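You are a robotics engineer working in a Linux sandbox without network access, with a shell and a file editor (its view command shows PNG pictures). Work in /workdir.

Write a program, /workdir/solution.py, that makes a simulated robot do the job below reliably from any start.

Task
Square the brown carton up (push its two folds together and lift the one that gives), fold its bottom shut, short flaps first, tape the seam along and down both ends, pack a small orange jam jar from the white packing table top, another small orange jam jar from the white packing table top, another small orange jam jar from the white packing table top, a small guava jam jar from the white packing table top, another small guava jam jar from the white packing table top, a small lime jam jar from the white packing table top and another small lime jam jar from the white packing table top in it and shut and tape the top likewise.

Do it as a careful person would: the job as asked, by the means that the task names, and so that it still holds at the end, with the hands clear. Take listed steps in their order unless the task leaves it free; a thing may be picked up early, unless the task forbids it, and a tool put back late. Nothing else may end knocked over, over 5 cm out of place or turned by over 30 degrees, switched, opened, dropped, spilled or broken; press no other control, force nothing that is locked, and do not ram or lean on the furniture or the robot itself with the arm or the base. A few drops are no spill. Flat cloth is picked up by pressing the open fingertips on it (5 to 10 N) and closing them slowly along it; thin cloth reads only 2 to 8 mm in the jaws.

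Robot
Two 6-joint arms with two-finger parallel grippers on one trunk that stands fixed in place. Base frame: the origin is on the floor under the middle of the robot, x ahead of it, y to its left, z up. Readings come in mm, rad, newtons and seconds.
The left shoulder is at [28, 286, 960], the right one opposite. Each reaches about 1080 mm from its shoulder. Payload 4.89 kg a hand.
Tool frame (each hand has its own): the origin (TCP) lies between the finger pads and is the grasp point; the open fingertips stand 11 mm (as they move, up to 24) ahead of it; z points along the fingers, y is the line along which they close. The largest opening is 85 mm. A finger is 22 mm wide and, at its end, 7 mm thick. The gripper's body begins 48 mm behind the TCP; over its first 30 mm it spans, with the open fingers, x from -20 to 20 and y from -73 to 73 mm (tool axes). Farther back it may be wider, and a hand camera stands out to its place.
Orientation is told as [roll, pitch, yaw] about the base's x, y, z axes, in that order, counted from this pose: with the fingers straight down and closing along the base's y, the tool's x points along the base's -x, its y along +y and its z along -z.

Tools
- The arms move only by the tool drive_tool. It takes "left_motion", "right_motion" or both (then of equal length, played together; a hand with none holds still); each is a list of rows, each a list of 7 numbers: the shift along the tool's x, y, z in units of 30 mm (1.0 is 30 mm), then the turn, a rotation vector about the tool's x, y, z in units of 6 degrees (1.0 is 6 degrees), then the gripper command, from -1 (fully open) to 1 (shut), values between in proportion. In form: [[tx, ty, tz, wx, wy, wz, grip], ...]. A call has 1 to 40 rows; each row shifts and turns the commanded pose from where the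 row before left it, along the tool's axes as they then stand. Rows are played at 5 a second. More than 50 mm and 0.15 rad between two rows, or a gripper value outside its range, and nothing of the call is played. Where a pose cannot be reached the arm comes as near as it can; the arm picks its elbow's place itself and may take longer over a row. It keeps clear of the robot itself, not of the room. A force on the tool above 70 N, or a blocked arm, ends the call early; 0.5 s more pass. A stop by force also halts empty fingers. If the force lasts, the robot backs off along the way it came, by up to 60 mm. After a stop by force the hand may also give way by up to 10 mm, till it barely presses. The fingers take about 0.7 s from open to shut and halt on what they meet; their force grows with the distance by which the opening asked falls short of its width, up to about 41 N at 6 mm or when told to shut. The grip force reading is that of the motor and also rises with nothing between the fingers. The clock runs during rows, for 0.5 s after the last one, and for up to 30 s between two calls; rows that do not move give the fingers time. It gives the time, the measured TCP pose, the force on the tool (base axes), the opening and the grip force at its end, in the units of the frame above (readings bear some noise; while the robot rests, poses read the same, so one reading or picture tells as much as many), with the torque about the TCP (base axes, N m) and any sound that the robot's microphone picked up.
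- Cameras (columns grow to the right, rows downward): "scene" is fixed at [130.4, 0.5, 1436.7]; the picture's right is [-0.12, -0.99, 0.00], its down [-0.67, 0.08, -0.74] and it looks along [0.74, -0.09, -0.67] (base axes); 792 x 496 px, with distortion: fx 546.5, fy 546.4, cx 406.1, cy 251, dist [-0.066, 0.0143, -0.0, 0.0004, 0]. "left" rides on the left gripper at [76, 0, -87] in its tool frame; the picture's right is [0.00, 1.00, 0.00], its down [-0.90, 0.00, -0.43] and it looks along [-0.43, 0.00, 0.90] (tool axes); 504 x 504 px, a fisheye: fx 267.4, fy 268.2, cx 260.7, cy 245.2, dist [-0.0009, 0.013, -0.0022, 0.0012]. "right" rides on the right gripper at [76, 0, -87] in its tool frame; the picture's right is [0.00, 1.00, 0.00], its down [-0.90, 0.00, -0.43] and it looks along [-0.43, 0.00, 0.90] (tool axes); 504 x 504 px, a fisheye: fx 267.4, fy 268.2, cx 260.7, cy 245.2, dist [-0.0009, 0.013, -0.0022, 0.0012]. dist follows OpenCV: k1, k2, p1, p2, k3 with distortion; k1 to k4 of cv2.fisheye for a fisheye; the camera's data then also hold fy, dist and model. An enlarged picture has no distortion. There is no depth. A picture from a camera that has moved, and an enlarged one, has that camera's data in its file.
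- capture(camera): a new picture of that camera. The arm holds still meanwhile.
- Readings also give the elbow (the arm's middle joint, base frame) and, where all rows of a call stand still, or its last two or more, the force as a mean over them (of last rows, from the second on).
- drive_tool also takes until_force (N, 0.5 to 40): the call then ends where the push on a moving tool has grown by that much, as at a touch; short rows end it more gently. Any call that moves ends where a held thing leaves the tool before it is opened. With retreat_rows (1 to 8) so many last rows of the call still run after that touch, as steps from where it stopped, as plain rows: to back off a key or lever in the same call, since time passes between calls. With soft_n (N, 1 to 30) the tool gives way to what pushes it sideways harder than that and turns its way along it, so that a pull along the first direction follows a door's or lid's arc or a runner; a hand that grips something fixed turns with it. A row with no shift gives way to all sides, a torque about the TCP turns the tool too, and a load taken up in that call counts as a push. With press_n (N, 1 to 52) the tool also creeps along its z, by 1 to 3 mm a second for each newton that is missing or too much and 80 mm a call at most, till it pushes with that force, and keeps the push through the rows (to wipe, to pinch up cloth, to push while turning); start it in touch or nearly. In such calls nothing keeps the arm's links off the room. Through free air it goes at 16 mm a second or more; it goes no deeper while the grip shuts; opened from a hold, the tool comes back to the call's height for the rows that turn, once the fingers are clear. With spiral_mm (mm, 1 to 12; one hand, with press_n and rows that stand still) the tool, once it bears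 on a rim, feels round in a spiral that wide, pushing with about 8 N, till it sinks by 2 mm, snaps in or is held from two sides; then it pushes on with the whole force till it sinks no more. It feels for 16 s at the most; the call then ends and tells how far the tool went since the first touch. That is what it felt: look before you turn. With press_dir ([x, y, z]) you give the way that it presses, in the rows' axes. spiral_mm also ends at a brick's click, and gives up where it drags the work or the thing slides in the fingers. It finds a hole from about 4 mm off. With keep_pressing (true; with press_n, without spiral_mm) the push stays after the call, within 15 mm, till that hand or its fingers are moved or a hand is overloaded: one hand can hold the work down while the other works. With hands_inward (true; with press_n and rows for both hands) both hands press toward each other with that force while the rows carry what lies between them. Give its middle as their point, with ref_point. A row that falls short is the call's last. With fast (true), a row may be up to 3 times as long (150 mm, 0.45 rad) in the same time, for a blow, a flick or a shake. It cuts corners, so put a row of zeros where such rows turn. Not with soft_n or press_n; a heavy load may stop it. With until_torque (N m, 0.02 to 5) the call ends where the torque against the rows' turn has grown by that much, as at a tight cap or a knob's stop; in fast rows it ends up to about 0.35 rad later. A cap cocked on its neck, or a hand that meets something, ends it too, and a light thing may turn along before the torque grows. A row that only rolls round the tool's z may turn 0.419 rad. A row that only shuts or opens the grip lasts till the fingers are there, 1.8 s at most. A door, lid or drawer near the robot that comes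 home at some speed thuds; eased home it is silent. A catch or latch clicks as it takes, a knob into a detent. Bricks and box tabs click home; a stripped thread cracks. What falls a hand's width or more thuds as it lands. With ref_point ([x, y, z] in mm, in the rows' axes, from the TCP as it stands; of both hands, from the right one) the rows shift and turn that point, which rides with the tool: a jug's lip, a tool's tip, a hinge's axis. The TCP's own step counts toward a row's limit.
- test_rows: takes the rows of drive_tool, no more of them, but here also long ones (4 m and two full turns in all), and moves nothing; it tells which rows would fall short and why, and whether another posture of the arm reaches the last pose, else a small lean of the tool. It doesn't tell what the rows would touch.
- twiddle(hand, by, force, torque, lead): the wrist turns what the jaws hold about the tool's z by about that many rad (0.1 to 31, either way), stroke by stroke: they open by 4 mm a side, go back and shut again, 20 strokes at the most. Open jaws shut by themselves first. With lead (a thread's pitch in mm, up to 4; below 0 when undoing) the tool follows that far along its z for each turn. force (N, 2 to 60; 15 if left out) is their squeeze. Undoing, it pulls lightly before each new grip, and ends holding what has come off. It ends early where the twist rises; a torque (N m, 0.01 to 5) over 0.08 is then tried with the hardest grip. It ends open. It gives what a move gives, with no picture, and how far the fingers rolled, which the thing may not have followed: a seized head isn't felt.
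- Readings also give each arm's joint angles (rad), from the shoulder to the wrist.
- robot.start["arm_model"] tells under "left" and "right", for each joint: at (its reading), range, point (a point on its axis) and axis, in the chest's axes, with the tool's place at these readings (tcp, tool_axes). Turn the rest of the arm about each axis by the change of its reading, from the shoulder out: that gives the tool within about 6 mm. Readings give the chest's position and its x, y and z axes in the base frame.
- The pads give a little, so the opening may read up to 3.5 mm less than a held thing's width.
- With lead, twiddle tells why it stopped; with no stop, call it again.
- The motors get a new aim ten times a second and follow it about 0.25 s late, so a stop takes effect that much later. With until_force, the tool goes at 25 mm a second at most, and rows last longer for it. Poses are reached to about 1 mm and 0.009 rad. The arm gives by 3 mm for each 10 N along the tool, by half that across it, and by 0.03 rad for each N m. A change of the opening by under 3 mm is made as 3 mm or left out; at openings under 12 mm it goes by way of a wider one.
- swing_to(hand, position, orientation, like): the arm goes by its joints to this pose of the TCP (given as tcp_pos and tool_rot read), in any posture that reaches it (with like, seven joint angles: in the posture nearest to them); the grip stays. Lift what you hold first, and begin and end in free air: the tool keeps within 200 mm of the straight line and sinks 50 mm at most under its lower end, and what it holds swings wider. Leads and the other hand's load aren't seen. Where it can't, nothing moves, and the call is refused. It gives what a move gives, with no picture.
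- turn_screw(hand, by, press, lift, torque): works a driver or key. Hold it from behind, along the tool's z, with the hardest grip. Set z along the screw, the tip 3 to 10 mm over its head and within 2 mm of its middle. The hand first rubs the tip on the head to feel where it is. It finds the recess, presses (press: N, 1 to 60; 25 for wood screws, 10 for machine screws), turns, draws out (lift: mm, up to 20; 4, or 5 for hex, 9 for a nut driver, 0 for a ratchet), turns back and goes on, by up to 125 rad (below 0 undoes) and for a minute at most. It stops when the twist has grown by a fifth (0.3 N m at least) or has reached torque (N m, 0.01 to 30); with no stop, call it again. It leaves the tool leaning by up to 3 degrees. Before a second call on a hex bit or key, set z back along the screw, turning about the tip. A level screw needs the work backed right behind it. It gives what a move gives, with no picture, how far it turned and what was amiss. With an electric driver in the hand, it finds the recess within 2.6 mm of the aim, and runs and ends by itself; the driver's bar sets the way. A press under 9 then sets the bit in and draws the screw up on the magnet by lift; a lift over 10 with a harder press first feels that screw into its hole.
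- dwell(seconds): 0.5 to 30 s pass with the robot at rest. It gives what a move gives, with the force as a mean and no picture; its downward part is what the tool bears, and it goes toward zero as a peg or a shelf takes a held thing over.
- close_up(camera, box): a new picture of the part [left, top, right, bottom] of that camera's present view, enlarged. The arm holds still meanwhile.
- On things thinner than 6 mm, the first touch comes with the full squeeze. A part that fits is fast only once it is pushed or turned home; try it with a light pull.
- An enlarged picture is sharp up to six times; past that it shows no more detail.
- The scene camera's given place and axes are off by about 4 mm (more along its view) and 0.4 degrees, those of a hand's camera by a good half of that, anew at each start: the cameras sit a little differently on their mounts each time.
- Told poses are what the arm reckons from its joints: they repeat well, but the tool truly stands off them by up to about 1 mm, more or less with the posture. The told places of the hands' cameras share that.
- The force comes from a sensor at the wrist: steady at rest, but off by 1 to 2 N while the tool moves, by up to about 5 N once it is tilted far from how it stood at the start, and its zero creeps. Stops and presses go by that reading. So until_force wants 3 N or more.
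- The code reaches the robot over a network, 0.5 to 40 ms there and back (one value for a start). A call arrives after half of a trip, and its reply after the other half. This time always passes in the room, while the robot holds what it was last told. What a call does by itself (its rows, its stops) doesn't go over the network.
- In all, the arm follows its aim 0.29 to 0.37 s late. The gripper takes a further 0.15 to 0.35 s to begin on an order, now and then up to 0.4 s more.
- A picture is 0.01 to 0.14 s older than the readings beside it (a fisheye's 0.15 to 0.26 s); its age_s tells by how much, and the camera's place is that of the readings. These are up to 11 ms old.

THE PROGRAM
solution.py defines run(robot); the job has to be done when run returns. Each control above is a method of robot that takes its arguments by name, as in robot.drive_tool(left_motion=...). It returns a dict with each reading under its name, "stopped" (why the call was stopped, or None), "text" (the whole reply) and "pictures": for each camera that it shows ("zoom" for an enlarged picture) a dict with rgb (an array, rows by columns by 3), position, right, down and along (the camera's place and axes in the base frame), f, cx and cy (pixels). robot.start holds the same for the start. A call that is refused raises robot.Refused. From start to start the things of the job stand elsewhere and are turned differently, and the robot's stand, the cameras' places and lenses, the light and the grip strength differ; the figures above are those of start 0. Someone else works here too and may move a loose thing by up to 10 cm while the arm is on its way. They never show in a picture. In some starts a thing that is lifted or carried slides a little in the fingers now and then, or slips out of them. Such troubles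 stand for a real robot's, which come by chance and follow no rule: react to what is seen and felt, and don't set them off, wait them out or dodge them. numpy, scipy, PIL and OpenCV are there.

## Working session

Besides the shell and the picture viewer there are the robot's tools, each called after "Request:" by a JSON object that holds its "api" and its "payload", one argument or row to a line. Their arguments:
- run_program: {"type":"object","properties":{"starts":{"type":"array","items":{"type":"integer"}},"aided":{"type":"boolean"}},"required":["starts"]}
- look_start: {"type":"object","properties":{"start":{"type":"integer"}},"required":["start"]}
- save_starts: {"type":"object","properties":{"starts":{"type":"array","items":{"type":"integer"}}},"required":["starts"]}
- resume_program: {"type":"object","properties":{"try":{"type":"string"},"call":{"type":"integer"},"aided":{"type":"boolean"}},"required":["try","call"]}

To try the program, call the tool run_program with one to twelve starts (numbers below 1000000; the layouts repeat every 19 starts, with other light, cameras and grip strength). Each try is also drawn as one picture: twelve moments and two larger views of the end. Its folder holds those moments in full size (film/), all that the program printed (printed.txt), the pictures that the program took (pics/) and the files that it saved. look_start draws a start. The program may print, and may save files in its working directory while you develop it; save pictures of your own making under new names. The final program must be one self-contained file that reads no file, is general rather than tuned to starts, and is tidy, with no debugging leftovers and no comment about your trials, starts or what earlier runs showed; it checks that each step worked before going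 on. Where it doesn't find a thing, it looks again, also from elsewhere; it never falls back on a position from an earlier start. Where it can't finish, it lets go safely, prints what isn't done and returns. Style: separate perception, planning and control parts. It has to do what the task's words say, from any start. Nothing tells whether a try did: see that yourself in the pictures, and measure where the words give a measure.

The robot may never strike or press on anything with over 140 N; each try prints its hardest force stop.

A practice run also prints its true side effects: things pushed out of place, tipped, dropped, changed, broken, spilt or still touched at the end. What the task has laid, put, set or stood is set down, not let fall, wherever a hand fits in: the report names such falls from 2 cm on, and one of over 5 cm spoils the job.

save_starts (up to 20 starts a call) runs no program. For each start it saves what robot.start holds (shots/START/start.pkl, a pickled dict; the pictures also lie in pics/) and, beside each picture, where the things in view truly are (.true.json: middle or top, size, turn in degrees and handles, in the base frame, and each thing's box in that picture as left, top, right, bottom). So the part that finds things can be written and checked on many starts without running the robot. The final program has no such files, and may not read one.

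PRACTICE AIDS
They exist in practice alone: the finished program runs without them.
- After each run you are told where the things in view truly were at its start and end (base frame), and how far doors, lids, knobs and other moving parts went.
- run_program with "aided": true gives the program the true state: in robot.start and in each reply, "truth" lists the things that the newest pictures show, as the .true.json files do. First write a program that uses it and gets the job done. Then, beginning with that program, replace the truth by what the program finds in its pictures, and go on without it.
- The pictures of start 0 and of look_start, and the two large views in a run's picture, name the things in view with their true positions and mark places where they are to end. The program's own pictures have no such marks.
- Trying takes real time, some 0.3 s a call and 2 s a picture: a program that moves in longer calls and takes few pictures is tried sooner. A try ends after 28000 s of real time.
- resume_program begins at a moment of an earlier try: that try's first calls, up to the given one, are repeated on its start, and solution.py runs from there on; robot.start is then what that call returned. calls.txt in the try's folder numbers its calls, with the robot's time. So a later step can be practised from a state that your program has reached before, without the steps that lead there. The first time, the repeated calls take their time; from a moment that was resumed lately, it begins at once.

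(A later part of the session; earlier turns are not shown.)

Request:
{"api": "run_program", "payload": {
  "starts": [76,77,78,79,80,81,82,83,84,85,86,87]
}}

```text
start 76: the program ran to its end; ended at 870 s after 484 calls; force stops 0; side effects: none; picture: runs/060_start76/film.png
truly, at the start (base frame, mm): small orange jam jar middle [928.0, -201.0, 766.0], turned -45.0 degrees; brown carton inside top [660.0, 100.0, 813.0], turned -40.0 degrees; small orange jam jar middle [832.0, -143.0, 766.0], turned -57.0 degrees; small orange jam jar middle [889.0, -78.0, 766.0], turned -40.0 degrees; small guava jam jar middle [978.0, -139.0, 766.0], turned -61.0 degrees; small guava jam jar middle [930.0, -31.0, 766.0], turned -41.0 degrees; small lime jam jar middle [1035.0, -64.0, 766.0], turned -23.0 degrees; small lime jam jar middle [1004.0, 11.0, 766.0], turned -51.0 degrees; red tape gun middle [563.0, 305.0, 769.0], turned 50.0 degrees; brown carton left bottom flap middle [609.0, 93.0, 748.0], turned to 0.0 degrees (shut 90.0, open 0.0); brown carton left wall middle [657.0, 151.0, 748.0], turned to 2.0 degrees (shut 90.0, open 0.0); brown carton front bottom flap middle [634.0, 68.0, 742.0], turned to 0.0 degrees (shut 90.0, open 0.0); brown carton left top flap middle [705.0, 208.0, 748.0], turned to 0.0 degrees (shut 90.0, open 0.0); brown carton front top flap middle [734.0, 189.0, 742.0], turned to 0.0 degrees (shut 90.0, open 0.0); brown carton back bottom flap middle [742.0, -22.0, 751.0], turned to 0.0 degrees (shut 90.0, open 0.0); brown carton back wall middle [792.0, 39.0, 751.0], turned to 178.0 degrees (shut 90.0, open 0.0)
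truly, at the end (base frame, mm): brown carton middle [702.0, 44.0, 785.0], turned -130.0 degrees; brown carton left top flap middle [693.0, 145.0, 824.0], turned to 90.0 degrees (shut 90.0, open 0.0); brown carton right top flap middle [602.0, 35.0, 824.0], turned to 90.0 degrees (shut 90.0, open 0.0); brown carton left wall middle [716.0, 172.0, 785.0], turned to 90.2 degrees (shut 90.0, open 0.0); brown carton right wall middle [578.0, 8.0, 785.0], turned to 90.2 degrees (shut 90.0, open 0.0); brown carton back top flap middle [620.0, 114.0, 828.0], turned to 90.3 degrees (shut 90.0, open 0.0); brown carton front top flap middle [675.0, 67.0, 828.0], turned to 90.3 degrees (shut 90.0, open 0.0); brown carton back wall middle [592.0, 136.0, 785.0], turned to 89.8 degrees (shut 90.0, open 0.0); red tape gun middle [565.0, 312.0, 769.0], turned 51.0 degrees; carton leaflet middle [1031.0, 190.0, 873.0], turned -47.0 degrees
truly, parts that move: brown carton left bottom flap turns from 90 (shut) to 0 (open) degrees: 0 at the start, -2.5 to 103.8 on the way, 89.7 at the end; brown carton left wall turns from 90 (shut) to 0 (open) degrees: 2 at the start, 2 to 135 on the way, 90.2 at the end; brown carton front bottom flap turns from 90 (shut) to 0 (open) degrees: 0 at the start, 0 to 90.3 on the way, 90 at the end; brown carton left top flap turns from 90 (shut) to 0 (open) degrees: 0 at the start, -98.6 to 103.7 on the way, 90 at the end; brown carton front top flap turns from 90 (shut) to 0 (open) degrees: 0 at the start, -95.8 to 90.3 on the way, 90.3 at the end; brown carton back bottom flap turns from 90 (shut) to 0 (open) degrees: 0 at the start, 0 to 91.1 on the way, 90 at the end; brown carton back wall turns from 90 (shut) to 0 (open) degrees: 178 at the start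, 45 to 178 on the way, 89.8 at the end; brown carton right bottom flap turns from 90 (shut) to 0 (open) degrees: -0 at the start, -0 to 102.3 on the way, 89.8 at the end
Trying again, as the jar has turned in the hand.
The carton is packed and taped.

start 77: the program ran to its end; ended at 798 s after 449 calls; force stops 0; side effects: none; picture: runs/060_start77/film.png
truly, at the start (base frame, mm): brown carton middle [574.0, -68.0, 742.0], turned -48.0 degrees; small orange jam jar middle [798.0, -370.0, 766.0], turned -30.0 degrees; brown carton inside top [546.0, -93.0, 813.0], turned -48.0 degrees; small orange jam jar middle [709.0, -311.0, 766.0], turned -63.0 degrees; small orange jam jar middle [779.0, -281.0, 766.0], turned -32.0 degrees; small guava jam jar middle [841.0, -212.0, 766.0], turned -48.0 degrees; small guava jam jar middle [868.0, -296.0, 766.0], turned -60.0 degrees; small lime jam jar middle [880.0, -147.0, 766.0], turned -53.0 degrees; small lime jam jar middle [937.0, -223.0, 766.0], turned -14.0 degrees; red tape gun middle [453.0, 115.0, 769.0], turned 47.0 degrees; brown carton left top flap middle [605.0, 9.0, 748.0], turned to 0.0 degrees (shut 90.0, open 0.0); brown carton left wall middle [550.0, -42.0, 748.0], turned to 2.0 degrees (shut 90.0, open 0.0); brown carton front top flap middle [632.0, -15.0, 742.0], turned to 0.0 degrees (shut 90.0, open 0.0); brown carton back bottom flap middle [610.0, -224.0, 751.0], turned to 0.0 degrees (shut 90.0, open 0.0); brown carton right bottom flap middle [636.0, -248.0, 744.0], turned to -0.0 degrees (shut 90.0, open 0.0); brown carton left bottom flap middle [495.0, -92.0, 748.0], turned to 0.0 degrees (shut 90.0, open 0.0)
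truly, at the end (base frame, mm): brown carton middle [607.0, -119.0, 785.0], turned -130.0 degrees; brown carton left top flap middle [598.0, -17.0, 824.0], turned to 90.0 degrees (shut 90.0, open 0.0); brown carton right top flap middle [508.0, -127.0, 824.0], turned to 90.0 degrees (shut 90.0, open 0.0); brown carton right wall middle [484.0, -154.0, 785.0], turned to 90.7 degrees (shut 90.0, open 0.0); brown carton left wall middle [621.0, 10.0, 785.0], turned to 90.7 degrees (shut 90.0, open 0.0); brown carton front top flap middle [580.0, -96.0, 828.0], turned to 90.3 degrees (shut 90.0, open 0.0); brown carton back top flap middle [525.0, -48.0, 828.0], turned to 90.3 degrees (shut 90.0, open 0.0); carton leaflet middle [905.0, 30.0, 873.0], turned -45.0 degrees; brown carton back wall middle [498.0, -25.0, 785.0], turned to 89.3 degrees (shut 90.0, open 0.0); red tape gun middle [459.0, 122.0, 769.0], turned 47.0 degrees
truly, parts that move: brown carton left top flap turns from 90 (shut) to 0 (open) degrees: 0 at the start, -95.3 to 103.8 on the way, 90 at the end; brown carton left wall turns from 90 (shut) to 0 (open) degrees: 2 at the start, 2 to 135 on the way, 90.7 at the end; brown carton front top flap turns from 90 (shut) to 0 (open) degrees: 0 at the start, -95.6 to 90.3 on the way, 90.3 at the end; brown carton back bottom flap turns from 90 (shut) to 0 (open) degrees: 0 at the start, 0 to 91.2 on the way, 90 at the end; brown carton right bottom flap turns from 90 (shut) to 0 (open) degrees: -0 at the start, -0 to 103.2 on the way, 89.7 at the end; brown carton left bottom flap turns from 90 (shut) to 0 (open) degrees: 0 at the start, -0.9 to 104.6 on the way, 89.7 at the end; brown carton right wall turns from 90 (shut) to 0 (open) degrees: 2 at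 the start, 2 to 135 on the way, 90.7 at the end; brown carton back wall turns from 90 (shut) to 0 (open) degrees: 178 at the start, 45 to 178 on the way, 89.3 at the end
Trying again, as the right hand has lost what it held.
Trying again, as the right hand has lost what it held.
The carton is packed and taped.

start 78: the program ran to its end; ended at 286 s after 132 calls; force stops 0; side effects: none; picture: runs/060_start78/film.png
truly, at the start (base frame, mm): small orange jam jar middle [714.0, -105.0, 766.0], turned -59.0 degrees; brown carton inside top [528.0, 88.0, 813.0], turned -44.0 degrees; small orange jam jar middle [812.0, -182.0, 766.0], turned -38.0 degrees; small orange jam jar middle [785.0, -59.0, 766.0], turned -37.0 degrees; small guava jam jar middle [817.0, 92.0, 766.0], turned -26.0 degrees; small guava jam jar middle [876.0, -95.0, 766.0], turned -53.0 degrees; small lime jam jar middle [866.0, 13.0, 766.0], turned -40.0 degrees; small lime jam jar middle [931.0, -44.0, 766.0], turned -34.0 degrees; brown carton left top flap middle [582.0, 193.0, 748.0], turned to 0.0 degrees (shut 90.0, open 0.0); brown carton front top flap middle [609.0, 171.0, 742.0], turned to 0.0 degrees (shut 90.0, open 0.0); brown carton right bottom flap middle [627.0, -61.0, 744.0], turned to -0.0 degrees (shut 90.0, open 0.0); brown carton left wall middle [529.0, 139.0, 748.0], turned to 2.0 degrees (shut 90.0, open 0.0); brown carton back bottom flap middle [599.0, -40.0, 751.0], turned to 0.0 degrees (shut 90.0, open 0.0); red tape gun middle [457.0, 340.0, 769.0], turned 50.0 degrees; carton leaflet middle [840.0, 295.0, 873.0], turned -46.0 degrees; brown carton left bottom flap middle [477.0, 86.0, 748.0], turned to 0.0 degrees (shut 90.0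, open 0.0)
truly, at the end (base frame, mm): brown carton middle [553.0, 89.0, 854.0], turned -107.0 degrees; small orange jam jar middle [714.0, -105.0, 766.0], turned -59.0 degrees; brown carton inside top [622.0, 68.0, 891.0], turned -107.0 degrees; small orange jam jar middle [812.0, -182.0, 766.0], turned -38.0 degrees; small orange jam jar middle [785.0, -59.0, 766.0], turned -37.0 degrees; small guava jam jar middle [817.0, 92.0, 766.0], turned -26.0 degrees; small guava jam jar middle [876.0, -95.0, 766.0], turned -53.0 degrees; small lime jam jar middle [866.0, 13.0, 766.0], turned -40.0 degrees; small lime jam jar middle [931.0, -44.0, 766.0], turned -34.0 degrees; brown carton front bottom flap middle [579.0, 81.0, 920.0], turned to 50.3 degrees (shut 90.0, open 0.0); brown carton right bottom flap middle [602.0, -4.0, 897.0], turned to 84.6 degrees (shut 90.0, open 0.0); brown carton left bottom flap middle [640.0, 133.0, 894.0], turned to 88.6 degrees (shut 90.0, open 0.0); brown carton back bottom flap middle [689.0, 41.0, 933.0], turned to -1.3 degrees (shut 90.0, open 0.0); brown carton right wall middle [590.0, -37.0, 854.0], turned to 87.3 degrees (shut 90.0, open 0.0); brown carton left wall middle [652.0, 167.0, 854.0], turned to 87.3 degrees (shut 90.0, open 0.0); brown carton back wall middle [689.0, 41.0, 854.0], turned to 92.7 degrees (shut 90.0, open 0.0)
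truly, parts that move: brown carton left top flap turns from 90 (shut) to 0 (open) degrees: 0 at the start, 0 to 0 on the way, 0 at the end; brown carton front top flap turns from 90 (shut) to 0 (open) degrees: 0 at the start, 0 to 0.7 on the way, 0.7 at the end; brown carton right bottom flap turns from 90 (shut) to 0 (open) degrees: -0 at the start, -0 to 103.5 on the way, 84.6 at the end; brown carton left wall turns from 90 (shut) to 0 (open) degrees: 2 at the start, 2 to 135 on the way, 87.3 at the end; brown carton back bottom flap turns from 90 (shut) to 0 (open) degrees: 0 at the start, -8.6 to 0 on the way, -1.3 at the end; brown carton left bottom flap turns from 90 (shut) to 0 (open) degrees: 0 at the start, -1.9 to 105.1 on the way, 88.6 at the end; brown carton back top flap turns from 90 (shut) to 0 (open) degrees: 0 at the start, 0 to 0 on the way, 0 at the end; brown carton right wall turns from 90 (shut) to 0 (open) degrees: 2 at the start, 2 to 135 on the way, 87.3 at the end
Trying again, as a long flap does not feel shut.
Trying again, as there is no room to fold the right flap.
Trying again, as there is no room to fold the right flap.
Trying again, as there is no room to fold the right flap.
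Given up, as there is no room to fold the right flap. Not done: fold the bottom shut and tape it; turn the carton over; open the top flaps; pack jar 1 (orange); pack jar 2 (orange); pack jar 3 (orange); pack jar 4 (guava); pack jar 5 (guava); pack jar 6 (lime); pack jar 7 (lime); fold the top shut and tape it; leave the tape gun in its place.

start 79: the program ran to its end; ended at 1100 s after 572 calls; force stops 0; side effects: none; picture: runs/060_start79/film.png
truly, at the start (base frame, mm): small orange jam jar middle [818.0, -23.0, 766.0], turned -36.0 degrees; brown carton inside top [652.0, 227.0, 813.0], turned -46.0 degrees; small orange jam jar middle [747.0, -76.0, 766.0], turned -74.0 degrees; small orange jam jar middle [858.0, -114.0, 766.0], turned -45.0 degrees; small guava jam jar middle [899.0, -54.0, 766.0], turned -50.0 degrees; small guava jam jar middle [879.0, 26.0, 766.0], turned -51.0 degrees; small lime jam jar middle [979.0, 44.0, 766.0], turned -35.0 degrees; small lime jam jar middle [929.0, 109.0, 766.0], turned -49.0 degrees; red tape gun middle [495.0, 374.0, 769.0], turned 51.0 degrees; brown carton left bottom flap middle [600.0, 226.0, 748.0], turned to 0.0 degrees (shut 90.0, open 0.0); brown carton left wall middle [654.0, 278.0, 748.0], turned to 2.0 degrees (shut 90.0, open 0.0); brown carton front bottom flap middle [622.0, 198.0, 742.0], turned to 0.0 degrees (shut 90.0, open 0.0); brown carton left top flap middle [708.0, 330.0, 748.0], turned to 0.0 degrees (shut 90.0, open 0.0); brown carton front top flap middle [735.0, 308.0, 742.0], turned to 0.0 degrees (shut 90.0, open 0.0); brown carton back bottom flap middle [719.0, 98.0, 751.0], turned to 0.0 degrees (shut 90.0, open 0.0); brown carton back wall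 middle [776.0, 153.0, 751.0], turned to 178.0 degrees (shut 90.0, open 0.0)
truly, at the end (base frame, mm): brown carton middle [634.0, 113.0, 785.0], turned -129.0 degrees; brown carton left top flap middle [623.0, 214.0, 824.0], turned to 90.0 degrees (shut 90.0, open 0.0); brown carton right top flap middle [534.0, 103.0, 824.0], turned to 90.0 degrees (shut 90.0, open 0.0); brown carton right wall middle [511.0, 76.0, 785.0], turned to 90.7 degrees (shut 90.0, open 0.0); brown carton left wall middle [646.0, 242.0, 785.0], turned to 90.7 degrees (shut 90.0, open 0.0); brown carton front top flap middle [606.0, 135.0, 828.0], turned to 90.3 degrees (shut 90.0, open 0.0); brown carton back top flap middle [551.0, 182.0, 828.0], turned to 90.3 degrees (shut 90.0, open 0.0); carton leaflet middle [919.0, 326.0, 873.0], turned -43.0 degrees; brown carton back wall middle [524.0, 205.0, 785.0], turned to 89.3 degrees (shut 90.0, open 0.0); red tape gun middle [501.0, 384.0, 769.0], turned 54.0 degrees
truly, parts that move: brown carton left bottom flap turns from 90 (shut) to 0 (open) degrees: 0 at the start, -2.8 to 103.6 on the way, 89.7 at the end; brown carton left wall turns from 90 (shut) to 0 (open) degrees: 2 at the start, 2 to 135 on the way, 90.7 at the end; brown carton front bottom flap turns from 90 (shut) to 0 (open) degrees: 0 at the start, 0 to 90.2 on the way, 90 at the end; brown carton left top flap turns from 90 (shut) to 0 (open) degrees: 0 at the start, -98.6 to 102.7 on the way, 90 at the end; brown carton front top flap turns from 90 (shut) to 0 (open) degrees: 0 at the start, -95.5 to 90.3 on the way, 90.3 at the end; brown carton back bottom flap turns from 90 (shut) to 0 (open) degrees: 0 at the start, 0 to 91.2 on the way, 90 at the end;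 brown carton back wall turns from 90 (shut) to 0 (open) degrees: 178 at the start, 45 to 178 on the way, 89.3 at the end; brown carton right bottom flap turns from 90 (shut) to 0 (open) degrees: -0 at the start, -0.1 to 102.9 on the way, 89.7 at the end
Trying again, as the flaps do not stay shut.
Trying again, as the flaps do not stay shut.
The carton is packed and taped.

start 80: the program ran to its end; ended at 823 s after 445 calls; force stops 0; side effects: none; picture: runs/060_start80/film.png
truly, at the start (base frame, mm): brown carton middle [582.0, 84.0, 742.0], turned -52.0 degrees; small orange jam jar middle [824.0, -186.0, 766.0], turned -58.0 degrees; brown carton inside top [553.0, 61.0, 813.0], turned -52.0 degrees; small orange jam jar middle [741.0, -134.0, 766.0], turned -46.0 degrees; small orange jam jar middle [813.0, -80.0, 766.0], turned -45.0 degrees; small guava jam jar middle [902.0, -135.0, 766.0], turned -66.0 degrees; small guava jam jar middle [843.0, -13.0, 766.0], turned -56.0 degrees; small lime jam jar middle [841.0, 101.0, 766.0], turned -45.0 degrees; small lime jam jar middle [989.0, -58.0, 766.0], turned -52.0 degrees; brown carton left top flap middle [619.0, 158.0, 748.0], turned to 0.0 degrees (shut 90.0, open 0.0); red tape gun middle [488.0, 293.0, 769.0], turned 49.0 degrees; brown carton left wall middle [560.0, 112.0, 748.0], turned to 2.0 degrees (shut 90.0, open 0.0); brown carton front top flap middle [644.0, 133.0, 742.0], turned to 0.0 degrees (shut 90.0, open 0.0); brown carton left bottom flap middle [501.0, 66.0, 748.0], turned to 0.0 degrees (shut 90.0, open 0.0); brown carton front bottom flap middle [520.0, 36.0, 742.0], turned to 0.0 degrees (shut 90.0, open 0.0); brown carton back bottom flap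 middle [606.0, -74.0, 751.0], turned to 0.0 degrees (shut 90.0, open 0.0)
truly, at the end (base frame, mm): brown carton middle [642.0, 57.0, 785.0], turned -119.0 degrees; brown carton left top flap middle [614.0, 155.0, 824.0], turned to 90.0 degrees (shut 90.0, open 0.0); brown carton right top flap middle [545.0, 30.0, 824.0], turned to 90.0 degrees (shut 90.0, open 0.0); brown carton right wall middle [528.0, -1.0, 785.0], turned to 90.3 degrees (shut 90.0, open 0.0); brown carton left wall middle [631.0, 186.0, 785.0], turned to 90.3 degrees (shut 90.0, open 0.0); brown carton front top flap middle [611.0, 74.0, 828.0], turned to 90.3 degrees (shut 90.0, open 0.0); brown carton back top flap middle [548.0, 110.0, 828.0], turned to 90.3 degrees (shut 90.0, open 0.0); brown carton back wall middle [517.0, 127.0, 785.0], turned to 89.7 degrees (shut 90.0, open 0.0); red tape gun middle [492.0, 300.0, 769.0], turned 49.0 degrees; carton leaflet middle [939.0, 209.0, 873.0], turned -45.0 degrees
truly, parts that move: brown carton left top flap turns from 90 (shut) to 0 (open) degrees: 0 at the start, -96 to 102.5 on the way, 90 at the end; brown carton left wall turns from 90 (shut) to 0 (open) degrees: 2 at the start, 2 to 135 on the way, 90.3 at the end; brown carton front top flap turns from 90 (shut) to 0 (open) degrees: 0 at the start, -97.1 to 90.3 on the way, 90.3 at the end; brown carton left bottom flap turns from 90 (shut) to 0 (open) degrees: 0 at the start, -2.7 to 104.3 on the way, 89.7 at the end; brown carton front bottom flap turns from 90 (shut) to 0 (open) degrees: 0 at the start, 0 to 90.2 on the way, 90 at the end; brown carton back bottom flap turns from 90 (shut) to 0 (open) degrees: 0 at the start, 0 to 91.2 on the way, 90 at the end; brown carton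 right bottom flap turns from 90 (shut) to 0 (open) degrees: -0 at the start, -0 to 102.9 on the way, 89.7 at the end; brown carton back wall turns from 90 (shut) to 0 (open) degrees: 178 at the start, 45 to 178 on the way, 89.7 at the end
Trying again, as the jar is not seen in its place.
The carton is packed and taped.

start 81: the program ran to its end; ended at 781 s after 440 calls; force stops 0; side effects: none; picture: runs/060_start81/film.png
truly, at the start (base frame, mm): brown carton middle [585.0, 152.0, 742.0], turned -22.0 degrees; small orange jam jar middle [807.0, -137.0, 766.0], turned -57.0 degrees; brown carton inside top [571.0, 118.0, 813.0], turned -22.0 degrees; small orange jam jar middle [673.0, -82.0, 766.0], turned -61.0 degrees; small orange jam jar middle [776.0, -71.0, 766.0], turned -47.0 degrees; small guava jam jar middle [834.0, -14.0, 766.0], turned -49.0 degrees; small guava jam jar middle [858.0, -87.0, 766.0], turned -56.0 degrees; small lime jam jar middle [964.0, -6.0, 766.0], turned -32.0 degrees; small lime jam jar middle [878.0, 40.0, 766.0], turned -64.0 degrees; carton leaflet middle [891.0, 279.0, 873.0], turned -42.0 degrees; ice pop mould middle [968.0, -190.0, 942.0], turned -41.0 degrees; brown carton front top flap middle [614.0, 225.0, 742.0], turned to 0.0 degrees (shut 90.0, open 0.0); brown carton left top flap middle [580.0, 235.0, 748.0], turned to 0.0 degrees (shut 90.0, open 0.0); brown carton back top flap middle [744.0, 173.0, 751.0], turned to 0.0 degrees (shut 90.0, open 0.0); ice pop mould middle [1016.0, -238.0, 942.0], turned -48.0 degrees; red tape gun middle [444.0, 323.0, 769.0], turned 51.0 degrees
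truly, at the end (base frame, mm): brown carton middle [624.0, 109.0, 785.0], turned -120.0 degrees; brown carton left top flap middle [597.0, 207.0, 824.0], turned to 90.0 degrees (shut 90.0, open 0.0); brown carton right top flap middle [527.0, 83.0, 824.0], turned to 90.0 degrees (shut 90.0, open 0.0); brown carton right wall middle [509.0, 53.0, 785.0], turned to 90.9 degrees (shut 90.0, open 0.0); brown carton left wall middle [616.0, 238.0, 785.0], turned to 90.9 degrees (shut 90.0, open 0.0); brown carton front top flap middle [593.0, 126.0, 828.0], turned to 90.3 degrees (shut 90.0, open 0.0); brown carton back top flap middle [532.0, 165.0, 828.0], turned to 90.3 degrees (shut 90.0, open 0.0); carton leaflet middle [891.0, 279.0, 873.0], turned -42.0 degrees; brown carton back wall middle [501.0, 182.0, 785.0], turned to 89.1 degrees (shut 90.0, open 0.0); red tape gun middle [449.0, 327.0, 769.0], turned 50.0 degrees; brown carton back bottom flap middle [532.0, 165.0, 742.0], turned to 90.0 degrees (shut 90.0, open 0.0)
truly, parts that move: brown carton front top flap turns from 90 (shut) to 0 (open) degrees: 0 at the start, -96.1 to 90.3 on the way, 90.3 at the end; brown carton left top flap turns from 90 (shut) to 0 (open) degrees: 0 at the start, -97.9 to 103.8 on the way, 90 at the end; brown carton back top flap turns from 90 (shut) to 0 (open) degrees: 0 at the start, -97 to 91.1 on the way, 90.3 at the end; brown carton left wall turns from 90 (shut) to 0 (open) degrees: 2 at the start, 2 to 135 on the way, 90.9 at the end; brown carton left bottom flap turns from 90 (shut) to 0 (open) degrees: 0 at the start, -0.6 to 105.3 on the way, 89.7 at the end; brown carton back bottom flap turns from 90 (shut) to 0 (open) degrees: 0 at the start, 0 to 91.1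 on the way, 90 at the end; brown carton right bottom flap turns from 90 (shut) to 0 (open) degrees: -0 at the start, -0 to 103.6 on the way, 89.7 at the end; brown carton back wall turns from 90 (shut) to 0 (open) degrees: 178 at the start, 45 to 178 on the way, 89.1 at the end
The carton is packed and taped.

start 82: the program ran to its end; ended at 875 s after 503 calls; force stops 0; side effects: none; picture: runs/060_start82/film.png
truly, at the start (base frame, mm): small orange jam jar middle [766.0, -174.0, 766.0], turned -60.0 degrees; brown carton inside top [674.0, 60.0, 813.0], turned -26.0 degrees; small orange jam jar middle [848.0, -132.0, 766.0], turned -34.0 degrees; small orange jam jar middle [876.0, -217.0, 766.0], turned -25.0 degrees; small guava jam jar middle [929.0, -151.0, 766.0], turned -34.0 degrees; small guava jam jar middle [905.0, -80.0, 766.0], turned -49.0 degrees; small lime jam jar middle [997.0, -114.0, 766.0], turned -20.0 degrees; small lime jam jar middle [979.0, -14.0, 766.0], turned -41.0 degrees; red tape gun middle [528.0, 269.0, 769.0], turned 50.0 degrees; brown carton left wall middle [659.0, 109.0, 748.0], turned to 2.0 degrees (shut 90.0, open 0.0); brown carton left bottom flap middle [626.0, 41.0, 748.0], turned to 0.0 degrees (shut 90.0, open 0.0); brown carton left top flap middle [691.0, 176.0, 748.0], turned to 0.0 degrees (shut 90.0, open 0.0); brown carton front bottom flap middle [656.0, 22.0, 742.0], turned to 0.0 degrees (shut 90.0, open 0.0); brown carton front top flap middle [725.0, 165.0, 742.0], turned to 0.0 degrees (shut 90.0, open 0.0); brown carton back wall middle [817.0, 33.0, 751.0], turned to 178.0 degrees (shut 90.0, open 0.0); brown carton back bottom flap middle [783.0, -38.0, 751.0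], turned to 0.0 degrees (shut 90.0, open 0.0)
truly, at the end (base frame, mm): brown carton middle [691.0, 39.0, 785.0], turned -120.0 degrees; brown carton left top flap middle [664.0, 138.0, 824.0], turned to 90.0 degrees (shut 90.0, open 0.0); brown carton right top flap middle [594.0, 14.0, 824.0], turned to 90.0 degrees (shut 90.0, open 0.0); brown carton right wall middle [576.0, -17.0, 785.0], turned to 90.6 degrees (shut 90.0, open 0.0); brown carton left wall middle [682.0, 169.0, 785.0], turned to 90.6 degrees (shut 90.0, open 0.0); brown carton front top flap middle [660.0, 57.0, 828.0], turned to 90.0 degrees (shut 90.0, open 0.0); brown carton back top flap middle [598.0, 94.0, 828.0], turned to 90.3 degrees (shut 90.0, open 0.0); carton leaflet middle [895.0, 300.0, 873.0], turned -44.0 degrees; brown carton back wall middle [567.0, 112.0, 785.0], turned to 89.4 degrees (shut 90.0, open 0.0); red tape gun middle [530.0, 274.0, 769.0], turned 51.0 degrees
truly, parts that move: brown carton left wall turns from 90 (shut) to 0 (open) degrees: 2 at the start, 2 to 135 on the way, 90.6 at the end; brown carton left bottom flap turns from 90 (shut) to 0 (open) degrees: 0 at the start, -1.1 to 103.7 on the way, 89.7 at the end; brown carton left top flap turns from 90 (shut) to 0 (open) degrees: 0 at the start, -97.3 to 102.4 on the way, 90 at the end; brown carton front bottom flap turns from 90 (shut) to 0 (open) degrees: 0 at the start, 0 to 90.1 on the way, 90 at the end; brown carton front top flap turns from 90 (shut) to 0 (open) degrees: 0 at the start, -97.1 to 90 on the way, 90 at the end; brown carton back wall turns from 90 (shut) to 0 (open) degrees: 178 at the start, 45 to 178 on the way, 89.4 at the end; brown carton back bottom flap turns from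 90 (shut) to 0 (open) degrees: 0 at the start, 0 to 91.1 on the way, 90 at the end; brown carton right bottom flap turns from 90 (shut) to 0 (open) degrees: -0 at the start, -0 to 103 on the way, 89.7 at the end
Trying again, as the jar has turned in the hand.
The carton is packed and taped.

start 83: the program ran to its end; ended at 806 s after 461 calls; force stops 0; side effects: none; picture: runs/060_start83/film.png
truly, at the start (base frame, mm): brown carton middle [636.0, 291.0, 742.0], turned -57.0 degrees; small orange jam jar middle [693.0, -36.0, 766.0], turned -81.0 degrees; brown carton inside top [606.0, 270.0, 813.0], turned -57.0 degrees; small orange jam jar middle [774.0, -90.0, 766.0], turned -75.0 degrees; small orange jam jar middle [749.0, 41.0, 766.0], turned -35.0 degrees; small guava jam jar middle [859.0, -32.0, 766.0], turned -60.0 degrees; small guava jam jar middle [826.0, 72.0, 766.0], turned -39.0 degrees; small lime jam jar middle [905.0, 134.0, 766.0], turned -55.0 degrees; small lime jam jar middle [913.0, 20.0, 766.0], turned -10.0 degrees; brown carton left bottom flap middle [555.0, 279.0, 748.0], turned to 0.0 degrees (shut 90.0, open 0.0); brown carton front bottom flap middle [571.0, 247.0, 742.0], turned to 0.0 degrees (shut 90.0, open 0.0); brown carton left wall middle [617.0, 320.0, 748.0], turned to 2.0 degrees (shut 90.0, open 0.0); red tape gun middle [451.0, 400.0, 769.0], turned 51.0 degrees; brown carton left top flap middle [680.0, 361.0, 748.0], turned to 0.0 degrees (shut 90.0, open 0.0); brown carton back bottom flap middle [648.0, 131.0, 751.0], turned to 0.0 degrees (shut 90.0, open 0.0); brown carton front top flap middle [702.0, 334.0, 742.0], turned to 0.0 degrees (shut 90.0, open 0.0)
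truly, at the end (base frame, mm): brown carton middle [595.0, 147.0, 785.0], turned -130.0 degrees; brown carton left top flap middle [585.0, 248.0, 824.0], turned to 90.0 degrees (shut 90.0, open 0.0); brown carton right top flap middle [494.0, 138.0, 824.0], turned to 90.0 degrees (shut 90.0, open 0.0); brown carton right wall middle [471.0, 111.0, 785.0], turned to 90.0 degrees (shut 90.0, open 0.0); brown carton left wall middle [608.0, 275.0, 785.0], turned to 90.0 degrees (shut 90.0, open 0.0); brown carton front top flap middle [567.0, 170.0, 828.0], turned to 90.1 degrees (shut 90.0, open 0.0); brown carton back top flap middle [512.0, 216.0, 828.0], turned to 90.3 degrees (shut 90.0, open 0.0); brown carton back wall middle [485.0, 239.0, 785.0], turned to 90.0 degrees (shut 90.0, open 0.0); carton leaflet middle [895.0, 360.0, 873.0], turned -47.0 degrees; red tape gun middle [455.0, 404.0, 769.0], turned 52.0 degrees
truly, parts that move: brown carton left bottom flap turns from 90 (shut) to 0 (open) degrees: 0 at the start, -2.7 to 104.1 on the way, 89.7 at the end; brown carton front bottom flap turns from 90 (shut) to 0 (open) degrees: 0 at the start, 0 to 90.3 on the way, 90 at the end; brown carton left wall turns from 90 (shut) to 0 (open) degrees: 2 at the start, 2 to 135 on the way, 90 at the end; brown carton left top flap turns from 90 (shut) to 0 (open) degrees: 0 at the start, -98.6 to 103.8 on the way, 90 at the end; brown carton back bottom flap turns from 90 (shut) to 0 (open) degrees: 0 at the start, 0 to 91.2 on the way, 90 at the end; brown carton front top flap turns from 90 (shut) to 0 (open) degrees: 0 at the start, -96.6 to 90.1 on the way, 90.1 at the end; brown carton right bottom flap turns from 90 (shut) to 0 (open) degrees: -0 at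 the start, -0 to 102.9 on the way, 89.7 at the end; brown carton back wall turns from 90 (shut) to 0 (open) degrees: 178 at the start, 45 to 178 on the way, 90 at the end
The carton is packed and taped.

start 84: the program ran to its end; ended at 796 s after 407 calls; force stops 0; side effects: none; picture: runs/060_start84/film.png
truly, at the start (base frame, mm): brown carton middle [390.0, -235.0, 742.0], turned -90.0 degrees; small orange jam jar middle [278.0, -543.0, 766.0], turned -101.0 degrees; brown carton inside top [353.0, -235.0, 813.0], turned -90.0 degrees; small orange jam jar middle [317.0, -618.0, 766.0], turned -90.0 degrees; small orange jam jar middle [356.0, -543.0, 766.0], turned -79.0 degrees; small guava jam jar middle [434.0, -543.0, 766.0], turned -90.0 degrees; small guava jam jar middle [395.0, -618.0, 766.0], turned -101.0 degrees; small lime jam jar middle [512.0, -543.0, 766.0], turned -101.0 degrees; small lime jam jar middle [473.0, -618.0, 766.0], turned -79.0 degrees; ice pop mould middle [400.0, -905.0, 942.0], turned -88.0 degrees; red tape gun middle [414.0, -33.0, 769.0], turned 5.0 degrees; ice pop mould middle [400.0, -837.0, 942.0], turned -93.0 degrees; ice pop mould middle [400.0, -769.0, 942.0], turned -86.0 degrees; brown carton left top flap middle [465.0, -200.0, 748.0], turned to 0.0 degrees (shut 90.0, open 0.0); brown carton left wall middle [390.0, -200.0, 748.0], turned to 2.0 degrees (shut 90.0, open 0.0); brown carton front top flap middle [469.0, -235.0, 742.0], turned to 0.0 degrees (shut 90.0, open 0.0)
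truly, at the end (base frame, mm): brown carton middle [487.0, -272.0, 785.0], turned -142.0 degrees; brown carton right top flap middle [388.0, -258.0, 824.0], turned to 90.0 degrees (shut 90.0, open 0.0); brown carton left top flap middle [500.0, -170.0, 824.0], turned to 90.0 degrees (shut 90.0, open 0.0); brown carton back top flap middle [423.0, -185.0, 828.0], turned to 90.3 degrees (shut 90.0, open 0.0); brown carton right wall middle [359.0, -279.0, 785.0], turned to 90.8 degrees (shut 90.0, open 0.0); brown carton left wall middle [529.0, -149.0, 785.0], turned to 90.8 degrees (shut 90.0, open 0.0); brown carton front top flap middle [465.0, -243.0, 828.0], turned to 90.3 degrees (shut 90.0, open 0.0); brown carton back wall middle [401.0, -156.0, 785.0], turned to 89.2 degrees (shut 90.0, open 0.0); carton leaflet middle [699.0, -315.0, 873.0], turned -90.0 degrees; red tape gun middle [420.0, -32.0, 769.0], turned 6.0 degrees
truly, parts that move: brown carton left top flap turns from 90 (shut) to 0 (open) degrees: 0 at the start, -98.4 to 102.2 on the way, 90 at the end; brown carton left wall turns from 90 (shut) to 0 (open) degrees: 2 at the start, 2 to 135 on the way, 90.8 at the end; brown carton front top flap turns from 90 (shut) to 0 (open) degrees: 0 at the start, -96.7 to 90.3 on the way, 90.3 at the end; brown carton back top flap turns from 90 (shut) to 0 (open) degrees: 0 at the start, -96.5 to 91 on the way, 90.3 at the end; brown carton back wall turns from 90 (shut) to 0 (open) degrees: 178 at the start, 45 to 178 on the way, 89.2 at the end; brown carton right wall turns from 90 (shut) to 0 (open) degrees: 2 at the start, 2 to 91.4 on the way, 90.8 at the end; brown carton right bottom flap turns from 90 (shut) to 0 (open) degrees: -0 at the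 start, -0 to 102.5 on the way, 89.7 at the end; brown carton back bottom flap turns from 90 (shut) to 0 (open) degrees: 0 at the start, 0 to 91 on the way, 90 at the end
The carton is packed and taped.

start 85: the program ran to its end; ended at 754 s after 401 calls; force stops 0; side effects: none; picture: runs/060_start85/film.png
truly, at the start (base frame, mm): brown carton middle [494.0, 59.0, 742.0], turned -53.0 degrees; small orange jam jar middle [692.0, -157.0, 766.0], turned -49.0 degrees; brown carton inside top [464.0, 37.0, 813.0], turned -53.0 degrees; small orange jam jar middle [719.0, -223.0, 766.0], turned -59.0 degrees; small orange jam jar middle [636.0, -190.0, 766.0], turned -55.0 degrees; small guava jam jar middle [771.0, -76.0, 766.0], turned -33.0 degrees; small guava jam jar middle [794.0, -157.0, 766.0], turned -73.0 degrees; small lime jam jar middle [866.0, -108.0, 766.0], turned -65.0 degrees; small lime jam jar middle [802.0, -8.0, 766.0], turned -37.0 degrees; brown carton left top flap middle [533.0, 132.0, 748.0], turned to 0.0 degrees (shut 90.0, open 0.0); brown carton front top flap middle [557.0, 106.0, 742.0], turned to 0.0 degrees (shut 90.0, open 0.0); brown carton left wall middle [473.0, 87.0, 748.0], turned to 2.0 degrees (shut 90.0, open 0.0); red tape gun middle [396.0, 273.0, 769.0], turned 49.0 degrees; brown carton left bottom flap middle [412.0, 42.0, 748.0], turned to 0.0 degrees (shut 90.0, open 0.0); carton leaflet middle [782.0, 267.0, 873.0], turned -45.0 degrees; brown carton front bottom flap middle [430.0, 12.0, 742.0], turned to 0.0 degrees (shut 90.0, open 0.0)
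truly, at the end (base frame, mm): brown carton middle [574.0, 18.0, 785.0], turned -119.0 degrees; brown carton left top flap middle [547.0, 117.0, 824.0], turned to 90.0 degrees (shut 90.0, open 0.0); brown carton right top flap middle [478.0, -8.0, 824.0], turned to 90.0 degrees (shut 90.0, open 0.0); brown carton right wall middle [460.0, -39.0, 785.0], turned to 90.8 degrees (shut 90.0, open 0.0); brown carton left wall middle [564.0, 147.0, 785.0], turned to 90.8 degrees (shut 90.0, open 0.0); brown carton front top flap middle [543.0, 36.0, 828.0], turned to 90.3 degrees (shut 90.0, open 0.0); brown carton back top flap middle [481.0, 73.0, 828.0], turned to 90.3 degrees (shut 90.0, open 0.0); carton leaflet middle [782.0, 267.0, 873.0], turned -45.0 degrees; brown carton back wall middle [450.0, 90.0, 785.0], turned to 89.2 degrees (shut 90.0, open 0.0); red tape gun middle [402.0, 280.0, 769.0], turned 49.0 degrees
truly, parts that move: brown carton left top flap turns from 90 (shut) to 0 (open) degrees: 0 at the start, -98.1 to 103.9 on the way, 90 at the end; brown carton front top flap turns from 90 (shut) to 0 (open) degrees: 0 at the start, -95.3 to 90.3 on the way, 90.3 at the end; brown carton left wall turns from 90 (shut) to 0 (open) degrees: 2 at the start, 2 to 135 on the way, 90.8 at the end; brown carton left bottom flap turns from 90 (shut) to 0 (open) degrees: 0 at the start, -2.6 to 103.2 on the way, 89.7 at the end; brown carton front bottom flap turns from 90 (shut) to 0 (open) degrees: 0 at the start, 0 to 90.3 on the way, 90 at the end; brown carton back bottom flap turns from 90 (shut) to 0 (open) degrees: 0 at the start, 0 to 91.1 on the way, 90 at the end; brown carton right bottom flap turns from 90 (shut) to 0 (open) degrees: -0 at the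 start, -0 to 103.4 on the way, 89.7 at the end; brown carton back wall turns from 90 (shut) to 0 (open) degrees: 178 at the start, 45 to 178 on the way, 89.2 at the end
The carton is packed and taped.

start 86: the program ran to its end; ended at 826 s after 438 calls; force stops 0; side effects: none; picture: runs/060_start86/film.png
truly, at the start (base frame, mm): small orange jam jar middle [651.0, -68.0, 766.0], turned -61.0 degrees; brown carton inside top [540.0, 184.0, 813.0], turned -51.0 degrees; small orange jam jar middle [735.0, -28.0, 766.0], turned -46.0 degrees; small orange jam jar middle [751.0, -128.0, 766.0], turned -38.0 degrees; small guava jam jar middle [793.0, -73.0, 766.0], turned -78.0 degrees; small guava jam jar middle [783.0, 38.0, 766.0], turned -41.0 degrees; small lime jam jar middle [875.0, 3.0, 766.0], turned -9.0 degrees; small lime jam jar middle [839.0, 80.0, 766.0], turned -70.0 degrees; brown carton left wall middle [546.0, 235.0, 748.0], turned to 2.0 degrees (shut 90.0, open 0.0); brown carton left top flap middle [604.0, 282.0, 748.0], turned to 0.0 degrees (shut 90.0, open 0.0); brown carton left bottom flap middle [488.0, 187.0, 748.0], turned to 0.0 degrees (shut 90.0, open 0.0); brown carton front top flap middle [630.0, 258.0, 742.0], turned to 0.0 degrees (shut 90.0, open 0.0); brown carton front bottom flap middle [508.0, 158.0, 742.0], turned to 0.0 degrees (shut 90.0, open 0.0); red tape gun middle [431.0, 384.0, 769.0], turned 48.0 degrees; brown carton back wall middle [657.0, 100.0, 751.0], turned to 178.0 degrees (shut 90.0, open 0.0); brown carton back top flap middle [718.0, 149.0, 751.0], turned to 0.0 degrees (shut 90.0, open 0.0)
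truly, at the end (base frame, mm): brown carton middle [596.0, 158.0, 785.0], turned -110.0 degrees; brown carton left top flap middle [553.0, 251.0, 824.0], turned to 90.0 degrees (shut 90.0, open 0.0); brown carton right top flap middle [505.0, 117.0, 824.0], turned to 90.0 degrees (shut 90.0, open 0.0); brown carton right wall middle [492.0, 83.0, 785.0], turned to 91.1 degrees (shut 90.0, open 0.0); brown carton left wall middle [566.0, 284.0, 785.0], turned to 91.1 degrees (shut 90.0, open 0.0); brown carton front top flap middle [562.0, 170.0, 828.0], turned to 90.3 degrees (shut 90.0, open 0.0); brown carton back top flap middle [495.0, 198.0, 828.0], turned to 90.3 degrees (shut 90.0, open 0.0); carton leaflet middle [808.0, 324.0, 873.0], turned -45.0 degrees; brown carton back wall middle [462.0, 210.0, 785.0], turned to 88.9 degrees (shut 90.0, open 0.0); red tape gun middle [434.0, 392.0, 769.0], turned 50.0 degrees
truly, parts that move: brown carton left wall turns from 90 (shut) to 0 (open) degrees: 2 at the start, 2 to 135 on the way, 91.1 at the end; brown carton left top flap turns from 90 (shut) to 0 (open) degrees: 0 at the start, -99 to 102.2 on the way, 90 at the end; brown carton left bottom flap turns from 90 (shut) to 0 (open) degrees: 0 at the start, -2.6 to 104 on the way, 89.7 at the end; brown carton front top flap turns from 90 (shut) to 0 (open) degrees: 0 at the start, -95.5 to 90.3 on the way, 90.3 at the end; brown carton front bottom flap turns from 90 (shut) to 0 (open) degrees: 0 at the start, 0 to 90.3 on the way, 90 at the end; brown carton back wall turns from 90 (shut) to 0 (open) degrees: 178 at the start, 45 to 178 on the way, 88.9 at the end; brown carton back top flap turns from 90 (shut) to 0 (open) degrees: 0 at the start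, -97.1 to 90.9 on the way, 90.3 at the end; brown carton right bottom flap turns from 90 (shut) to 0 (open) degrees: -0 at the start, -0 to 102.7 on the way, 89.7 at the end
The carton is packed and taped.

start 87: the program ran to its end; ended at 821 s after 432 calls; force stops 0; side effects: none; picture: runs/060_start87/film.png
truly, at the start (base frame, mm): brown carton middle [490.0, 51.0, 742.0], turned -49.0 degrees; small orange jam jar middle [700.0, -124.0, 766.0], turned -35.0 degrees; brown carton inside top [462.0, 27.0, 813.0], turned -49.0 degrees; small orange jam jar middle [644.0, -193.0, 766.0], turned -29.0 degrees; small orange jam jar middle [719.0, -217.0, 766.0], turned -62.0 degrees; small guava jam jar middle [790.0, -165.0, 766.0], turned -61.0 degrees; small guava jam jar middle [766.0, -68.0, 766.0], turned -67.0 degrees; small lime jam jar middle [868.0, -77.0, 766.0], turned -35.0 degrees; small lime jam jar middle [817.0, -22.0, 766.0], turned -56.0 degrees; carton leaflet middle [802.0, 194.0, 873.0], turned -44.0 degrees; ice pop mould middle [897.0, -261.0, 942.0], turned -41.0 degrees; ice pop mould middle [945.0, -309.0, 942.0], turned -48.0 degrees; brown carton right bottom flap middle [547.0, -130.0, 744.0], turned to -0.0 degrees (shut 90.0, open 0.0); brown carton left top flap middle [524.0, 127.0, 748.0], turned to 0.0 degrees (shut 90.0, open 0.0); brown carton front top flap middle [550.0, 103.0, 742.0], turned to 0.0 degrees (shut 90.0, open 0.0); brown carton back bottom flap middle [521.0, -106.0, 751.0], turned to 0.0 degrees (shut 90.0, open 0.0)
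truly, at the end (base frame, mm): brown carton middle [539.0, 23.0, 785.0], turned -120.0 degrees; brown carton left top flap middle [511.0, 120.0, 824.0], turned to 89.8 degrees (shut 90.0, open 0.0); brown carton right top flap middle [441.0, -3.0, 824.0], turned to 89.8 degrees (shut 90.0, open 0.0); brown carton right wall middle [423.0, -34.0, 785.0], turned to 90.1 degrees (shut 90.0, open 0.0); brown carton left wall middle [529.0, 151.0, 785.0], turned to 90.1 degrees (shut 90.0, open 0.0); brown carton front top flap middle [508.0, 40.0, 828.0], turned to 89.9 degrees (shut 90.0, open 0.0); brown carton back top flap middle [445.0, 77.0, 828.0], turned to 90.1 degrees (shut 90.0, open 0.0); carton leaflet middle [802.0, 194.0, 873.0], turned -44.0 degrees; brown carton back wall middle [414.0, 94.0, 785.0], turned to 89.9 degrees (shut 90.0, open 0.0); red tape gun middle [392.0, 276.0, 769.0], turned 51.0 degrees
truly, parts that move: brown carton right bottom flap turns from 90 (shut) to 0 (open) degrees: -0 at the start, -0 to 102.7 on the way, 89.7 at the end; brown carton left top flap turns from 90 (shut) to 0 (open) degrees: 0 at the start, -97.8 to 101.8 on the way, 89.8 at the end; brown carton front top flap turns from 90 (shut) to 0 (open) degrees: 0 at the start, -95.9 to 89.9 on the way, 89.9 at the end; brown carton back bottom flap turns from 90 (shut) to 0 (open) degrees: 0 at the start, 0 to 91.2 on the way, 90 at the end; brown carton left wall turns from 90 (shut) to 0 (open) degrees: 2 at the start, 2 to 135 on the way, 90.1 at the end; brown carton back wall turns from 90 (shut) to 0 (open) degrees: 178 at the start, 45 to 178 on the way, 89.9 at the end; brown carton back top flap turns from 90 (shut) to 0 (open) degrees: 0 at the start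, -97.6 to 91.1 on the way, 90.1 at the end; brown carton left bottom flap turns from 90 (shut) to 0 (open) degrees: 0 at the start, -1.2 to 104 on the way, 89.7 at the end
Trying again, as the packing table is not found.
The carton is packed and taped.
```

```bash
cd /workdir
ls runs/060_start78/pics | tr '\n' ' '; echo; sed -n '95,135p' runs/060_start78/calls.txt | cut -c1-200
```

```text
000_left.json 000_left.png 000_right.json 000_right.png 000_scene.json 000_scene.png 001_scene.json 001_scene.png 002_left.json 002_left.png 003_right.json 003_right.png 006_left.json 006_left.png 007_right.json 007_right.png 010_left.json 010_left.png 011_right.json 011_right.png 014_left.json 014_left.png 015_right.json 015_right.png 026_left.json 026_left.png 027_right.json 027_right.png 028_scene.json 028_scene.png 035_left.json 035_left.png 036_right.json 036_right.png 040_left.json 040_left.png 041_right.json 041_right.png 042_scene.json 042_scene.png 060_left.json 060_left.png 061_right.json 061_right.png 066_left.json 066_left.png 067_scene.json 067_scene.png 078_left.json 078_left.png 079_right.json 079_right.png 082_left.json 082_left.png 083_right.json 083_right.png 084_scene.json 084_scene.png 091_left.json 091_left.png 103_left.json 103_left.png 104_right.json 104_right.png 107_left.json 107_left.png 108_right.json 108_right.png 109_scene.json 109_scene.png 116_left.json 116_left.png 128_left.json 128_left.png 129_right.json 129_right.png 139_left.json 139_left.png 140_right.json 140_right.png 149_left.json 149_left.png 150_right.json 150_right.png 
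95 202.0 s drive_tool
96 204.8 s drive_tool
97 204.8 s capture
98 209.4 s drive_tool
99 209.4 s test_rows
100 212.7 s drive_tool
101 217.4 s drive_tool
102 218.6 s drive_tool
103 220.3 s drive_tool
104 224.7 s drive_tool
105 228.7 s drive_tool
106 231.7 s drive_tool
107 231.7 s capture
108 231.8 s capture
109 234.4 s drive_tool
110 234.4 s test_rows
111 237.7 s drive_tool
112 242.4 s drive_tool
113 243.6 s drive_tool
114 248.0 s drive_tool
115 250.9 s drive_tool
116 250.9 s capture
117 251.0 s capture
118 253.5 s drive_tool
119 253.5 s test_rows
120 256.8 s drive_tool
121 261.5 s drive_tool
122 262.7 s drive_tool
123 267.1 s drive_tool
124 270.0 s drive_tool
125 270.0 s capture
126 270.0 s capture
127 272.6 s drive_tool
128 272.6 s test_rows
129 275.8 s drive_tool
130 280.4 s drive_tool
131 281.7 s drive_tool
132 286.1 s drive_tool
```

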